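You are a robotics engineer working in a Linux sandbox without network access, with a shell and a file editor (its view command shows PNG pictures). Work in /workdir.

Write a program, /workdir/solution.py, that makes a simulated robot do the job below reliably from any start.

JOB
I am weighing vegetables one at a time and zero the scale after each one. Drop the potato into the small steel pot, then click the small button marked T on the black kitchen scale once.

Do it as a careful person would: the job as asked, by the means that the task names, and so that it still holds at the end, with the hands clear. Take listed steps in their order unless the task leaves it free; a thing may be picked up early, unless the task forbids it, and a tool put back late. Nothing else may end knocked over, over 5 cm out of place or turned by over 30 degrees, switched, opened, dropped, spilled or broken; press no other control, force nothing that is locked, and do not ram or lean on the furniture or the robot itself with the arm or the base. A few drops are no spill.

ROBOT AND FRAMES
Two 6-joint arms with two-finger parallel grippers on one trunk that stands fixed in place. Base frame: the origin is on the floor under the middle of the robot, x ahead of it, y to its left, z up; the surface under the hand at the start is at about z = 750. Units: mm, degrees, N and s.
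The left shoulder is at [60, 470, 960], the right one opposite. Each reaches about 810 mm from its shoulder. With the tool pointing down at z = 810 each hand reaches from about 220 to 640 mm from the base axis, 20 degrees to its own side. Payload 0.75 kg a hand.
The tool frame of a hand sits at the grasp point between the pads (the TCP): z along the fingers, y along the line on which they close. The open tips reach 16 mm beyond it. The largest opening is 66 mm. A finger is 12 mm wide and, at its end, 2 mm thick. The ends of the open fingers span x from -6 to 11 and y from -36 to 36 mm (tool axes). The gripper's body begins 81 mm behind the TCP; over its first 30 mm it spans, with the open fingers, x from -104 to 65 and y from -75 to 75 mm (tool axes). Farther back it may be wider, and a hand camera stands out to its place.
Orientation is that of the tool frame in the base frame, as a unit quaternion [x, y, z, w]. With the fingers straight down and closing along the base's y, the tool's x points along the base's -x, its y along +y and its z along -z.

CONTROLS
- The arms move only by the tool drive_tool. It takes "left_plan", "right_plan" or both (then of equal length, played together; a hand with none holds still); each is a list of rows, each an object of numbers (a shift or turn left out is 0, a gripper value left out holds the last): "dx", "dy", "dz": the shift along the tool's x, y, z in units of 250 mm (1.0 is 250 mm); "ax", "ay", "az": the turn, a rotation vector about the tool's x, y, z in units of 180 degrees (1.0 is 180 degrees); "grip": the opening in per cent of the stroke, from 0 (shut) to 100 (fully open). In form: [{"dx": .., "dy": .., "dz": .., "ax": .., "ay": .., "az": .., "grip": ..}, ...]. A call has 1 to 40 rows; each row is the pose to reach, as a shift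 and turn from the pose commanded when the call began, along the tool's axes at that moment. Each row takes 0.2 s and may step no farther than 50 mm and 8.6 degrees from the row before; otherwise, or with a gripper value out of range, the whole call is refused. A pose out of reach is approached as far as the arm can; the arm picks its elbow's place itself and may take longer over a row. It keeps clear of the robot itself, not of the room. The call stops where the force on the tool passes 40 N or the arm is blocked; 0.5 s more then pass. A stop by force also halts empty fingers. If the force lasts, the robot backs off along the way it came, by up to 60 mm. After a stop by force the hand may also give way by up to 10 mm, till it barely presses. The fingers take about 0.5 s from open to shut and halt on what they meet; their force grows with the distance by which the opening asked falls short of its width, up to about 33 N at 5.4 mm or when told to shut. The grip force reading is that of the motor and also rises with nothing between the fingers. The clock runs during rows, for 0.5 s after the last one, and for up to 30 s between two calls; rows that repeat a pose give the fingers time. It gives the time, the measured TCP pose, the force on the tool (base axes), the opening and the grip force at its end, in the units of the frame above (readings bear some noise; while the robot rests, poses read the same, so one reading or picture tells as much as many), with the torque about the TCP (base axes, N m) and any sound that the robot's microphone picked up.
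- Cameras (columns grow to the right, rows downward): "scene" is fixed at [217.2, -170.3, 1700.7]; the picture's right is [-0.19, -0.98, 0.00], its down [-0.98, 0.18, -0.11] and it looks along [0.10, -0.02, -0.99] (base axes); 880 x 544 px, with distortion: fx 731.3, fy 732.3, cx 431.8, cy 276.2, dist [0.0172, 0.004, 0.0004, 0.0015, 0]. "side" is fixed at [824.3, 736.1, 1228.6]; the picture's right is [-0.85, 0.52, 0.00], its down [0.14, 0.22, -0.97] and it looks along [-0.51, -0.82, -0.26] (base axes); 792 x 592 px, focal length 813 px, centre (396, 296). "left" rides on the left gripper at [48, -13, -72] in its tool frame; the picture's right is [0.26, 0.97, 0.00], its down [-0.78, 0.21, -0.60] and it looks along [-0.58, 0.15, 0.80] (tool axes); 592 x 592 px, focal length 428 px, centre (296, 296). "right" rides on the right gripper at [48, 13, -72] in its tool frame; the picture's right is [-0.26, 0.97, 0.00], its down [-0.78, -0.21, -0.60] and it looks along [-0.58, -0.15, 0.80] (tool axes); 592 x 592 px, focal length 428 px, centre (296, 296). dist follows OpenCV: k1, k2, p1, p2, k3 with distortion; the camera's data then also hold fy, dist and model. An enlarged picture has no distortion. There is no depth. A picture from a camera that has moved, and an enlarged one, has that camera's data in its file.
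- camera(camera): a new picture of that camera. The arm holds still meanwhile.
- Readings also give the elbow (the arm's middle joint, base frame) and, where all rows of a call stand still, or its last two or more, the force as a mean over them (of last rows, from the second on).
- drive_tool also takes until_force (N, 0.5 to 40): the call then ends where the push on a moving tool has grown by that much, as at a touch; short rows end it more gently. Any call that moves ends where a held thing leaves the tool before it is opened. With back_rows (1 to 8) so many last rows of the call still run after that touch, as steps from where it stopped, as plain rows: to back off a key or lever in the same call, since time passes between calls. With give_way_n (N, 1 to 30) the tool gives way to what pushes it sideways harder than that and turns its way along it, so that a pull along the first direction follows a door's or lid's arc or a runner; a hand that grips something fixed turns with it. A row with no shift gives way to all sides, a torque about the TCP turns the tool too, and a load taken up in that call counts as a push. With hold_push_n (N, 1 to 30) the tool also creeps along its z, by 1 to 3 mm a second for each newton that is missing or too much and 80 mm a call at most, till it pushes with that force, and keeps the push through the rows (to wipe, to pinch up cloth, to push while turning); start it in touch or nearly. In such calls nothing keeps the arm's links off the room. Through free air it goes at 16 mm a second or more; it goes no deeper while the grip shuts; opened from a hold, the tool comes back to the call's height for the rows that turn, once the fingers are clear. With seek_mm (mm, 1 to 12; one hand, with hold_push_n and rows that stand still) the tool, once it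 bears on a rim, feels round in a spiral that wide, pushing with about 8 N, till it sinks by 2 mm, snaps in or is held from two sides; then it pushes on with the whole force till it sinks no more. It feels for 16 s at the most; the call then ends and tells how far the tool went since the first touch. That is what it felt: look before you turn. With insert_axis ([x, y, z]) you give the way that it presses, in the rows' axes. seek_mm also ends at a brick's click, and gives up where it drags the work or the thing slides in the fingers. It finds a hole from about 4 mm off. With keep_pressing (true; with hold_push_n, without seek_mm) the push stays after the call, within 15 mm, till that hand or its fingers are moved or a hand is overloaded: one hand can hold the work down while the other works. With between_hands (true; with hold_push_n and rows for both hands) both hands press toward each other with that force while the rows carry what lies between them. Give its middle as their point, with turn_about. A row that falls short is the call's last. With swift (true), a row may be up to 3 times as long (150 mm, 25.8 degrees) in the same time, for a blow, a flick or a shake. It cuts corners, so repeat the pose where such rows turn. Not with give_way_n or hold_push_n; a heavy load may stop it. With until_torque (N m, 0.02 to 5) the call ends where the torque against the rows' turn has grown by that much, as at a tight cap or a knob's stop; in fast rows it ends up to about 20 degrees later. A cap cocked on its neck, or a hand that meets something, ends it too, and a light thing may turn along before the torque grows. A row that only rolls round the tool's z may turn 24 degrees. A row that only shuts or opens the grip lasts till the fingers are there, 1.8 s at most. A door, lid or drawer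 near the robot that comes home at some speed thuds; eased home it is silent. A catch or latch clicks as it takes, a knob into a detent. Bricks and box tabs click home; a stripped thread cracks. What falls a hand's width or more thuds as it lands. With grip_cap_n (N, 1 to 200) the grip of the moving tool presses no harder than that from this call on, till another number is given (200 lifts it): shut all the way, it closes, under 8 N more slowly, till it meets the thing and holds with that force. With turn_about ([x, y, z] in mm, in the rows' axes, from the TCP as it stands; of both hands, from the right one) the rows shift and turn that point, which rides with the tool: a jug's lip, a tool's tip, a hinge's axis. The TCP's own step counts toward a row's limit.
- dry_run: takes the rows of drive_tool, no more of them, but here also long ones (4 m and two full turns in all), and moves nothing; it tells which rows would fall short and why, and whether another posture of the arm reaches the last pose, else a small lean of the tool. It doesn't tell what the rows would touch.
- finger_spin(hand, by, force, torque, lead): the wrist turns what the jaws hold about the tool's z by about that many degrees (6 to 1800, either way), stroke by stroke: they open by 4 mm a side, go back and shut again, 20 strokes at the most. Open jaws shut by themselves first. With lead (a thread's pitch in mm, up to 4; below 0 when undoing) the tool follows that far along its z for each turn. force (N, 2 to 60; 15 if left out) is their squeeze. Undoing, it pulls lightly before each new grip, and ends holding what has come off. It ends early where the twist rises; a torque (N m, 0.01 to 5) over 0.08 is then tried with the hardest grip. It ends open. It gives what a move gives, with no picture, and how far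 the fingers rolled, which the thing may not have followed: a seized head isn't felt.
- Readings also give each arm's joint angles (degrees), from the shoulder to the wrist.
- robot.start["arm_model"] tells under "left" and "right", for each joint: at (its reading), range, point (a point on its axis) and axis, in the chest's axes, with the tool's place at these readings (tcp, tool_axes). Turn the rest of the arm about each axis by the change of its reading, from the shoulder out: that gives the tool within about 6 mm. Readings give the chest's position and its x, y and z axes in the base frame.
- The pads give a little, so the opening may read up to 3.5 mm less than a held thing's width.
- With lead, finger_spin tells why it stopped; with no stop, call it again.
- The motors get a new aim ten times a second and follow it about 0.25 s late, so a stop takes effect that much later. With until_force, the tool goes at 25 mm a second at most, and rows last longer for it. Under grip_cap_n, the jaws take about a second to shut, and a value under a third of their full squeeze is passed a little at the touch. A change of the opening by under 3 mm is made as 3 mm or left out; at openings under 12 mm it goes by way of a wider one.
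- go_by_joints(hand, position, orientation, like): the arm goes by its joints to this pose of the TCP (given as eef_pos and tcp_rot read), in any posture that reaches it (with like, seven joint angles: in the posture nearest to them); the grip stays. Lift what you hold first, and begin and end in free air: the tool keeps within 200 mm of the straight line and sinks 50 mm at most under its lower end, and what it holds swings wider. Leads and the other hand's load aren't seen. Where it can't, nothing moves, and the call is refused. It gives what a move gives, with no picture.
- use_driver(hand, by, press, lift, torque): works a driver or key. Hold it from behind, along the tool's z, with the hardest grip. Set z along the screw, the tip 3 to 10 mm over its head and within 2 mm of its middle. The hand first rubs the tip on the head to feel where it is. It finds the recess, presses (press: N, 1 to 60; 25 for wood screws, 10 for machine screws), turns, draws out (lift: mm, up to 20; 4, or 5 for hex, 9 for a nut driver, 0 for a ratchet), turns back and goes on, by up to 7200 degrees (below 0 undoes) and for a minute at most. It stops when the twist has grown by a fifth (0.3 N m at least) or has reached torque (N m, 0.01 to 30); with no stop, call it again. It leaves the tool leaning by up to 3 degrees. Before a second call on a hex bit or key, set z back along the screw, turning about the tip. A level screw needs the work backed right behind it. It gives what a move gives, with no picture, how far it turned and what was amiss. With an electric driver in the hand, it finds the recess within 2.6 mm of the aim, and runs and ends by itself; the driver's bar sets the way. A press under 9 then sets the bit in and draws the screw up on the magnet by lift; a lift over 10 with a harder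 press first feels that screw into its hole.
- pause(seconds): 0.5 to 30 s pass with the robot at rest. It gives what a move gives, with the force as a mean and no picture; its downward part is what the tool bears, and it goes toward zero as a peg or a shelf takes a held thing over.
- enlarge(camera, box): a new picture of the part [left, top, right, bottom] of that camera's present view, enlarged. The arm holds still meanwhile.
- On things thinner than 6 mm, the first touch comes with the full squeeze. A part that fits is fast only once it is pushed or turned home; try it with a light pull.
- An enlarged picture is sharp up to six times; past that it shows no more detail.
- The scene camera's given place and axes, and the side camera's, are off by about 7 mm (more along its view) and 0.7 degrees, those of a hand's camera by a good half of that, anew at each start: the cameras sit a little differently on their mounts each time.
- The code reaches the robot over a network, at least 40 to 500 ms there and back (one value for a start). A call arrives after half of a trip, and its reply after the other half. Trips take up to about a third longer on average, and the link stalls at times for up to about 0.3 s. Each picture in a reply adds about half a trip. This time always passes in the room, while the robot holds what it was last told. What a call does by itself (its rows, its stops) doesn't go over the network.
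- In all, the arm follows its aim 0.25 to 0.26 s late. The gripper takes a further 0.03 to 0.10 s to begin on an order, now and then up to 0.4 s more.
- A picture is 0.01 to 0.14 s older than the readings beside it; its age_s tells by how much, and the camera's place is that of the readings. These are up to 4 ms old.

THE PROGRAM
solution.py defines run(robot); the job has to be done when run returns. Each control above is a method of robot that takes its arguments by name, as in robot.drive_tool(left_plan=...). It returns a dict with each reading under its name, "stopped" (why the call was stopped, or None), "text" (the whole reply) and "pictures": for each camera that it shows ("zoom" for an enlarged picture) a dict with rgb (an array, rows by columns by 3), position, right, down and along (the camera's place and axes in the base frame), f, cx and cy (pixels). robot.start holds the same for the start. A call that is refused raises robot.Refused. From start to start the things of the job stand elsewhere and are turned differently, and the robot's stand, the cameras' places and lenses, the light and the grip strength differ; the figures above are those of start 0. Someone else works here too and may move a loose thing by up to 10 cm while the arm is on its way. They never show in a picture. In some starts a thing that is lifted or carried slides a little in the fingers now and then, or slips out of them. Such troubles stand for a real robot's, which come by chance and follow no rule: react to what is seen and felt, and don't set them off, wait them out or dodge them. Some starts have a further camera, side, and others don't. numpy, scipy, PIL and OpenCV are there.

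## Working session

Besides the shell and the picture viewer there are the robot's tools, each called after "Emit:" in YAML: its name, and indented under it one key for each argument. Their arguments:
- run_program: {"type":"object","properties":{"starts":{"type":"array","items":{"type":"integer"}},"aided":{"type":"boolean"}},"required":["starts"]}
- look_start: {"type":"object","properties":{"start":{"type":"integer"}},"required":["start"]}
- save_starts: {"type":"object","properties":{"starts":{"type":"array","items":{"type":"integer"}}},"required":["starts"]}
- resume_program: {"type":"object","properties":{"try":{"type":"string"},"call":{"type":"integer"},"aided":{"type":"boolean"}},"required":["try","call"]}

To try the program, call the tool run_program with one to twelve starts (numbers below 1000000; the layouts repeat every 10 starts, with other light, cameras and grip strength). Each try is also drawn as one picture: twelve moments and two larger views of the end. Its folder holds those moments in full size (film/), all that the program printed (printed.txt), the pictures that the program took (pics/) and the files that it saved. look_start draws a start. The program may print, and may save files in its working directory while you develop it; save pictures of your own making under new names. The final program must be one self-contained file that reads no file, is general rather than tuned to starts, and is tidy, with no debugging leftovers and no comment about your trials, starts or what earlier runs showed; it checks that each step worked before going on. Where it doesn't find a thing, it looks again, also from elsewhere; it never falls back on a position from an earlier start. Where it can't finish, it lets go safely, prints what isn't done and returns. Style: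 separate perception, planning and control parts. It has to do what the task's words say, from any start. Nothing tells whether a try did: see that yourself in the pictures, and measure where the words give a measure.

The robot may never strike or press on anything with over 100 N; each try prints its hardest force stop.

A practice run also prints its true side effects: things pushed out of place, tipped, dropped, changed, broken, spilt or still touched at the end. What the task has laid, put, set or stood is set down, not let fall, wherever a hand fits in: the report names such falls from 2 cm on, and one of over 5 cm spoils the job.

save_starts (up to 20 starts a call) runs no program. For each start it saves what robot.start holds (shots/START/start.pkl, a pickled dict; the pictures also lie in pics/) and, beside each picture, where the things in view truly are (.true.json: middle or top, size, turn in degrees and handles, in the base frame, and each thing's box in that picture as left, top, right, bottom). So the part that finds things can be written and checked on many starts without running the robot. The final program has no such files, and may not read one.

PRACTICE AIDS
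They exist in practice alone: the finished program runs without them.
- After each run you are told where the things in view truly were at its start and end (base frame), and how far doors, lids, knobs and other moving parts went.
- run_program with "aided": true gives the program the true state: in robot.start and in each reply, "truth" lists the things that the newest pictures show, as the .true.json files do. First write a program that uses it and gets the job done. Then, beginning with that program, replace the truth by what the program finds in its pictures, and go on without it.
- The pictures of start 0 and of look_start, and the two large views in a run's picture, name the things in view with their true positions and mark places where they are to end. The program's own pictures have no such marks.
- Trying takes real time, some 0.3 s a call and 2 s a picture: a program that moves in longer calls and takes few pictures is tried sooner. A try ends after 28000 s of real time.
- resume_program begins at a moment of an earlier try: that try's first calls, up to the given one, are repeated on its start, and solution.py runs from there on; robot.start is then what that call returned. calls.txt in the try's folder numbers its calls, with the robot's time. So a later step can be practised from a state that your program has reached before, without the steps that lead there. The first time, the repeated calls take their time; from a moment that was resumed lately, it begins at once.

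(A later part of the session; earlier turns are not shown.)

```bash
cd /workdir && grep -v "^    err\|plan_route" runs/006_start20/printed.txt | cut -c1-150 | head -230
```

```text
  [1] t=3.8 left rows=16 pos=[331.3, 382.1, 1050.0] F=[14.1, -5.6, 3.9] open=66.1 heard=None stop=None
  [2] t=6.2 right rows=9 pos=[329.7, -379.8, 1052.1] F=[13.7, 5.4, 7.2] open=66.1 heard=None stop=None
  [3] camera {'camera': 'scene'}
    find_pot: [ 432.5 -163.6  853.3] (0.2s)
    find_scale_case: [ 414.7 -165.9  768.4] yaw -0.3 (0.5s)
    find_mill: None (0.0s)
    shows_potato_in_pot: False (0.0s)
    find_potato: [400.8 -27.1 771.9] yaw 26.8 (0.0s)
  [4] t=8.3 right rows=3 pos=[329.2, -381.0, 1048.9] F=[3.8, 0.2, 4.1] open=66.1 heard=None stop=None
  [5] camera {'camera': 'right'}
    find_camera_shift: (array([0.6, 2.6, 5.7]), 0.77) (0.1s)
    find_pot: [ 453.5 -164.   850.5] (0.2s)
    find_mill: None (0.0s)
  [6] t=9.9 left rows=3 pos=[328.9, 380.4, 1050.6] F=[13.3, -3.0, 5.6] open=66.1 heard=None stop=None
  [7] camera {'camera': 'left'}
    find_camera_shift: (array([3.9, 2.1, 9.1]), 0.84) (0.1s)
    find_pot: None (0.2s)
    find_mill: None (0.0s)
    plan_grasp: [403.8 -23.8 773.2] yaw 45 lean 20 roll -5 cost 4.6 (0.0s)
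    plan_grasp: [395.8 -27.1 778.4] yaw -161 lean 15 roll 13 cost 7.7 (0.2s)
    plan_grasp: [395.8 -27.1 778.4] yaw -161 lean 15 roll 13 cost 7.7 (0.2s)
  [8] t=17.9 right rows=33 pos=[362.8, -53.6, 936.0] F=[-11.2, -20.9, -4.2] open=66.1 heard=None stop=None
  [9] t=19.7 right rows=6 pos=[368.3, -1.9, 920.8] F=[-14.5, -28.7, -5.6] open=66.1 heard=None stop=None
  [10] camera {'camera': 'right'}
    find_camera_shift: (array([1.7, 4. , 5.8]), 0.8) (0.1s)
    find_potato: [403.4 -24.7 771.4] yaw 25.5 (0.0s)
    plan_grasp: [398.4 -24.7 777.8] yaw -163 lean 15 roll 12 cost 6.2 (0.1s)
  [11] t=22.4 right rows=9 pos=[382.6, -12.1, 848.2] F=[2.2, 4.1, 6.2] open=66.1 heard=None stop=None
  [12] camera {'camera': 'right'}
    find_camera_shift: (array([1.5, 4.2, 5.2]), 0.73) (0.1s)
    find_potato: [404.8 -26.4 771. ] yaw 26.0 (0.0s)
  [13] camera {'camera': 'scene'}
    find_pot: [ 436.5 -162.7  854.8] (0.1s)
    plan_grasp: [399.8 -26.4 777.4] yaw -162 lean 15 roll 13 cost 6.4 (0.1s)
  [14] t=24.8 right rows=6 pos=[393.2, -21.7, 809.1] F=[-0.6, -1.3, 4.4] open=66.1 heard=None stop=None
  [15] camera {'camera': 'right'}
    find_camera_shift: (array([3.9, 6.2, 1.3]), 0.48) (0.1s)
    find_potato: [406.2 -27.6 770.4] yaw 27.2 (0.0s)
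    plan_grasp: [401.2 -27.6 776.9] yaw -161 lean 15 roll 13 cost 6.8 (0.1s)
  [16] t=26.8 right rows=5 pos=[400.3, -28.8, 777.0] F=[-1.7, -1.8, 5.3] open=66.1 heard=None stop=None
  [17] camera {'camera': 'right'}
    find_camera_shift: (array([ 9.2, 11. , -6. ]), 0.39) (0.1s)
    find_potato: [407.5 -28.7 769.8] yaw 29.0 (0.0s)
    plan_grasp: [402.5 -28.8 776.5] yaw -159 lean 15 roll 13 cost 7.2 (0.1s)
  [18] t=29.1 right rows=3 pos=[401.8, -28.2, 777.0] F=[-2.9, -3.0, 6.5] open=50.2 heard=None stop=None
  [19] t=31.9 right rows=11 pos=[372.4, -4.3, 913.9] F=[-6.8, -14.1, -7.5] open=50.2 heard=None stop=None
    plan_release: [ 435.6 -166.4  833.3] yaw -161 lean 0 roll 0 cost 2.5 (0.4s)
  [20] t=34.5 right rows=8 pos=[433.3, -164.9, 917.2] F=[17.8, 15.0, -1.1] open=50.2 heard=None stop=None
  [21] camera {'camera': 'right'}
    find_pot: None (0.2s)
Looking again: the pot is not under the hand.
  [22] t=42.0 right rows=33 pos=[342.2, -353.5, 1034.7] F=[13.8, 5.8, 2.5] open=50.2 heard=None stop=None
  [23] t=43.8 right rows=6 pos=[330.1, -380.4, 1050.3] F=[14.9, 5.5, 2.2] open=50.2 heard=None stop=None
  [24] camera {'camera': 'scene'}
    find_pot: [ 439.2 -165.2  853.6] (0.2s)
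    find_scale_case: [ 421.4 -167.5  768.3] yaw -0.2 (0.5s)
    find_mill: None (0.0s)
  [25] t=45.8 right rows=3 pos=[329.1, -380.4, 1050.2] F=[1.1, -0.4, -2.4] open=50.2 heard=None stop=None
  [26] camera {'camera': 'right'}
    find_pot: None (0.2s)
    find_mill: None (0.0s)
  [27] t=47.3 left rows=3 pos=[327.6, 380.0, 1049.1] F=[-11.9, 3.5, -8.3] open=66.1 heard=None stop=None
  [28] camera {'camera': 'left'}
    find_camera_shift: (array([3.8, 2.1, 9. ]), 0.89) (0.1s)
    find_pot: None (0.2s)
    find_mill: None (0.0s)
    plan_release: [ 442.3 -163.   833.6] yaw 35 lean 0 roll 0 cost 1.6 (0.1s)
  [29] t=51.0 right rows=13 pos=[444.4, -162.7, 918.7] F=[-16.3, -13.2, -3.8] open=50.2 heard=None stop=None
  [30] camera {'camera': 'right'}
    find_pot: [ 421.1 -165.2  854.4] (0.2s)
    plan_release: [ 424.2 -163.   834.4] yaw 35 lean 0 roll 0 cost 1.6 (0.2s)
  [31] t=52.7 right rows=3 pos=[423.9, -162.9, 913.1] F=[18.1, 14.4, -1.6] open=50.2 heard=None stop=None
  [32] camera {'camera': 'right'}
    find_pot: [ 427.6 -156.   856.2] (0.2s)
    plan_release: [ 430.7 -153.8  836.2] yaw 35 lean 0 roll 0 cost 1.6 (0.2s)
  [33] t=54.4 right rows=3 pos=[432.2, -153.9, 925.6] F=[-15.8, -13.2, -3.5] open=50.2 heard=None stop=None
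  [34] camera {'camera': 'right'}
    find_pot: [ 427.5 -155.3  855.5] (0.2s)
    plan_release: [ 430.6 -153.1  835.5] yaw 35 lean 0 roll 0 cost 1.6 (0.2s)
  [35] t=56.0 right rows=3 pos=[429.7, -153.1, 908.0] F=[1.9, 1.2, 5.6] open=50.2 heard=None stop=None
  [36] camera {'camera': 'right'}
    find_pot: None (0.2s)
Looking again: the pot is not under the hand.
  [37] t=59.7 right rows=13 pos=[327.8, -377.5, 1048.9] F=[13.1, 5.7, 1.3] open=50.2 heard=None stop=None
  [38] camera {'camera': 'scene'}
    find_pot: [ 445.6 -155.2  853.5] (0.2s)
    find_scale_case: [ 427.8 -157.5  768.3] yaw -0.2 (0.5s)
    find_mill: None (0.0s)
  [39] t=61.8 right rows=3 pos=[329.9, -381.4, 1051.0] F=[-10.4, -2.7, -9.2] open=50.2 heard=None stop=None
  [40] camera {'camera': 'right'}
    find_pot: None (0.2s)
    find_mill: None (0.0s)
  [41] t=63.2 left rows=3 pos=[328.7, 379.8, 1050.2] F=[-10.5, 0.9, -7.2] open=66.1 heard=None stop=None
  [42] camera {'camera': 'left'}
    find_camera_shift: (array([3.8, 1.9, 9.1]), 0.86) (0.1s)
    find_pot: None (0.2s)
    find_mill: None (0.0s)
    plan_release: [ 448.7 -153.   833.5] yaw 35 lean 0 roll 0 cost 1.6 (0.2s)
  [43] t=67.1 right rows=13 pos=[450.7, -154.5, 918.8] F=[-15.6, -14.0, -4.4] open=50.2 heard=None stop=None
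  [44] camera {'camera': 'right'}
    find_pot: None (0.2s)
Looking again: the pot is not under the hand.
  [45] t=70.6 right rows=13 pos=[329.1, -381.5, 1051.1] F=[13.5, 5.6, 3.2] open=50.2 heard=None stop=None
  [46] camera {'camera': 'scene'}
    find_pot: [ 445.6 -155.2  853.6] (0.2s)
    find_scale_case: [ 427.7 -157.5  768.4] yaw -0.3 (0.5s)
    find_mill: None (0.0s)
  [47] t=72.6 right rows=3 pos=[330.3, -379.5, 1050.0] F=[-3.8, -2.0, 1.1] open=50.2 heard=None stop=None
  [48] camera {'camera': 'right'}
    find_pot: None (0.2s)
    find_mill: None (0.0s)
  [49] t=74.2 left rows=3 pos=[330.4, 379.8, 1051.1] F=[-6.1, 1.5, -1.7] open=66.1 heard=None stop=None
  [50] camera {'camera': 'left'}
    find_camera_shift: (array([3.9, 2. , 9. ]), 0.75) (0.2s)
    find_pot: None (0.2s)
    find_mill: None (0.0s)
    plan_release: [ 448.7 -153.   833.6] yaw 35 lean 0 roll 0 cost 1.6 (0.2s)
  [51] t=78.0 right rows=13 pos=[448.4, -154.9, 913.9] F=[-17.0, -14.3, -4.5] open=50.2 heard=None stop=None
  [52] camera {'camera': 'right'}
    find_pot: None (0.2s)
Looking again: the pot is not under the hand.
  [53] t=81.5 right rows=13 pos=[330.9, -380.4, 1052.0] F=[13.2, 4.2, 3.5] open=50.2 heard=None stop=None
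  [54] camera {'camera': 'scene'}
    find_pot: [ 445.6 -155.2  853.6] (0.2s)
    find_scale_case: [ 427.8 -157.5  768.3] yaw -0.2 (0.5s)
    find_mill: None (0.0s)
  [55] t=83.5 right rows=3 pos=[329.5, -380.7, 1048.7] F=[13.8, 3.9, 4.5] open=50.2 heard=None stop=None
  [56] camera {'camera': 'right'}
    find_pot: None (0.2s)
    find_mill: None (0.0s)
  [57] t=85.1 left rows=3 pos=[329.5, 379.9, 1047.8] F=[3.1, 0.2, 7.2] open=66.1 heard=None stop=None
  [58] camera {'camera': 'left'}
    find_camera_shift: (array([3.8, 1.9, 8.9]), 0.83) (0.2s)
    find_pot: None (0.2s)
    find_mill: None (0.0s)
    plan_release: [ 448.7 -153.1  833.6] yaw 35 lean 0 roll 0 cost 1.6 (0.2s)
  [59] t=89.0 right rows=13 pos=[446.6, -153.7, 917.0] F=[-17.4, -14.4, -4.2] open=50.2 heard=None stop=None
  [60] camera {'camera': 'right'}
    find_pot: None (0.2s)
Looking again: the pot is not under the hand.
  [61] t=92.5 right rows=13 pos=[330.5, -380.4, 1047.9] F=[13.0, 5.0, 1.4] open=50.2 heard=None stop=None
  [62] camera {'camera': 'scene'}
    find_pot: [ 445.6 -155.2  853.5] (0.2s)
    find_scale_case: [ 427.8 -157.4  768.4] yaw -0.3 (0.6s)
    find_mill: None (0.0s)
  [63] t=94.6 right rows=3 pos=[329.5, -381.1, 1050.9] F=[-0.8, -1.3, -9.2] open=50.2 heard=None stop=None
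  [64] camera {'camera': 'right'}
    find_pot: None (0.2s)
    find_mill: None (0.0s)
  [65] t=96.1 left rows=3 pos=[330.2, 380.4, 1049.3] F=[-5.7, 1.6, -9.0] open=66.1 heard=None stop=None
  [66] camera {'camera': 'left'}
    find_camera_shift: (array([4. , 2. , 8.8]), 0.91) (0.2s)
    find_pot: None (0.2s)
    find_mill: None (0.0s)
    plan_release: [ 448.7 -153.   833.5] yaw 35 lean 0 roll 0 cost 1.6 (0.2s)
  [67] t=100.0 right rows=13 pos=[450.5, -151.7, 920.2] F=[-16.9, -14.6, -3.8] open=50.2 heard=None stop=None
  [68] camera {'camera': 'right'}
    find_pot: [ 431.6 -159.   852.3] (0.2s)
    plan_release: [ 434.7 -156.9  832.3] yaw 35 lean 0 roll 0 cost 1.6 (0.2s)
  [69] t=101.6 right rows=3 pos=[433.0, -157.5, 913.0] F=[18.5, 14.9, -0.9] open=50.2 heard=None stop=None
  [70] camera {'camera': 'right'}
    find_pot: None (0.2s)
Looking again: the pot is not under the hand.
  [71] t=105.1 right rows=13 pos=[328.9, -380.9, 1053.9] F=[12.5, 5.2, 2.9] open=50.2 heard=None stop=None
  [72] camera {'camera': 'scene'}
    find_pot: [ 431.6 -159.   853.4] (0.2s)
    find_scale_case: [ 413.8 -161.4  768.2] yaw -0.2 (0.5s)
    find_mill: None (0.0s)
  [73] t=107.1 right rows=3 pos=[329.8, -381.1, 1049.8] F=[-7.1, -3.6, -2.6] open=50.2 heard=None stop=None
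  [74] camera {'camera': 'right'}
    find_pot: None (0.2s)
    find_mill: None (0.0s)
  [75] t=108.7 left rows=3 pos=[331.6, 380.5, 1051.9] F=[15.0, -3.1, 6.8] open=66.1 heard=None stop=None
  [76] camera {'camera': 'left'}
    find_camera_shift: (array([3.6, 2.3, 9. ]), 0.86) (0.2s)
    find_pot: None (0.2s)
    find_mill: None (0.0s)
    plan_release: [ 434.7 -156.9  833.4] yaw 35 lean 0 roll 0 cost 1.6 (0.2s)
  [77] t=112.5 right rows=13 pos=[437.2, -159.2, 917.2] F=[-15.8, -13.6, -4.2] open=50.2 heard=None stop=None
  [78] camera {'camera': 'right'}
    find_pot: None (0.2s)
Looking again: the pot is not under the hand.
  [79] t=116.0 right rows=13 pos=[328.5, -379.9, 1049.4] F=[13.6, 6.0, 1.9] open=50.2 heard=None stop=None
  [80] camera {'camera': 'scene'}
    find_pot: [ 431.6 -159.   853.3] (0.2s)
    find_scale_case: [ 413.9 -161.4  768.3] yaw -0.2 (0.6s)
    find_mill: None (0.0s)
  [81] t=118.1 right rows=3 pos=[330.2, -379.7, 1050.5] F=[-10.6, -4.0, -8.6] open=50.2 heard=None stop=None
  [82] camera {'camera': 'right'}
    find_pot: None (0.2s)
    find_mill: None (0.0s)
  [83] t=119.6 left rows=3 pos=[328.4, 380.2, 1051.2] F=[9.2, -0.7, 3.0] open=66.1 heard=None stop=None
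  [84] camera {'camera': 'left'}
    find_camera_shift: (array([3.8, 2. , 9.1]), 0.84) (0.1s)
    find_pot: None (0.2s)
    find_mill: None (0.0s)
    plan_release: [ 434.7 -156.9  833.3] yaw 35 lean 0 roll 0 cost 1.6 (0.2s)
  [85] t=123.4 right rows=13 pos=[434.2, -155.7, 919.1] F=[-15.5, -14.3, -3.7] open=50.2 heard=None stop=None
  [86] camera {'camera': 'right'}
    find_pot: None (0.2s)
Looking again: the pot is not under the hand.
  [87] t=126.9 right rows=13 pos=[329.1, -381.4, 1049.9] F=[13.8, 5.6, 1.1] open=50.2 heard=None stop=None
  [88] camera {'camera': 'scene'}
    find_pot: [ 431.6 -159.1  853.3] (0.2s)
    find_scale_case: [ 413.8 -161.3  768.4] yaw -0.2 (0.5s)
    find_mill: None (0.0s)
  [89] t=129.0 right rows=3 pos=[329.0, -380.7, 1050.6] F=[-10.1, -4.4, -7.8] open=50.2 heard=None stop=None
  [90] camera {'camera': 'right'}
    find_pot: None (0.2s)
    find_mill: None (0.0s)
  [91] t=130.5 left rows=3 pos=[329.7, 378.4, 1047.6] F=[-4.6, 0.5, -1.2] open=66.1 heard=None stop=None
  [92] camera {'camera': 'left'}
    find_camera_shift: (array([3.8, 2.1, 9. ]), 0.83) (0.2s)
    find_pot: None (0.2s)
    find_mill: None (0.0s)
    plan_release: [ 434.8 -156.9  833.3] yaw 35 lean 0 roll 0 cost 1.6 (0.2s)
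  [93] t=134.4 right rows=13 pos=[433.8, -158.8, 919.3] F=[-14.7, -13.4, -4.4] open=50.2 heard=None stop=None
  [94] camera {'camera': 'right'}
    find_pot: [ 426.7 -165.1  852.2] (0.2s)
    plan_release: [ 429.9 -162.9  832.2] yaw 35 lean 0 roll 0 cost 1.6 (0.2s)
  [95] t=136.1 right rows=3 pos=[431.9, -161.5, 905.5] F=[13.0, 10.0, 0.5] open=50.2 heard=None stop=None
  [96] camera {'camera': 'right'}
    find_pot: [ 430.  -157.   852.6] (0.2s)
    plan_release: [ 433.1 -154.8  832.6] yaw 35 lean 0 roll 0 cost 1.6 (0.2s)
  [97] t=139.0 right rows=9 pos=[434.3, -153.7, 830.4] F=[0.0, -0.5, 4.1] open=50.2 heard=None stop=None
  [98] t=140.3 right rows=3 pos=[433.4, -152.9, 829.9] F=[-4.4, -2.3, 3.2] open=58.1 heard=None stop=None
  [99] t=142.5 right rows=8 pos=[432.6, -156.4, 916.3] F=[-0.7, -0.3, -8.6] open=58.1 heard=None stop=None
  [100] t=143.7 right rows=3 pos=[433.1, -156.6, 918.2] F=[9.0, 5.5, -5.3] open=66.1 heard=None stop=None
  [101] camera {'camera': 'right'}
    find_camera_shift: (array([0.9, 2.4, 5.7]), 0.72) (0.1s)
```

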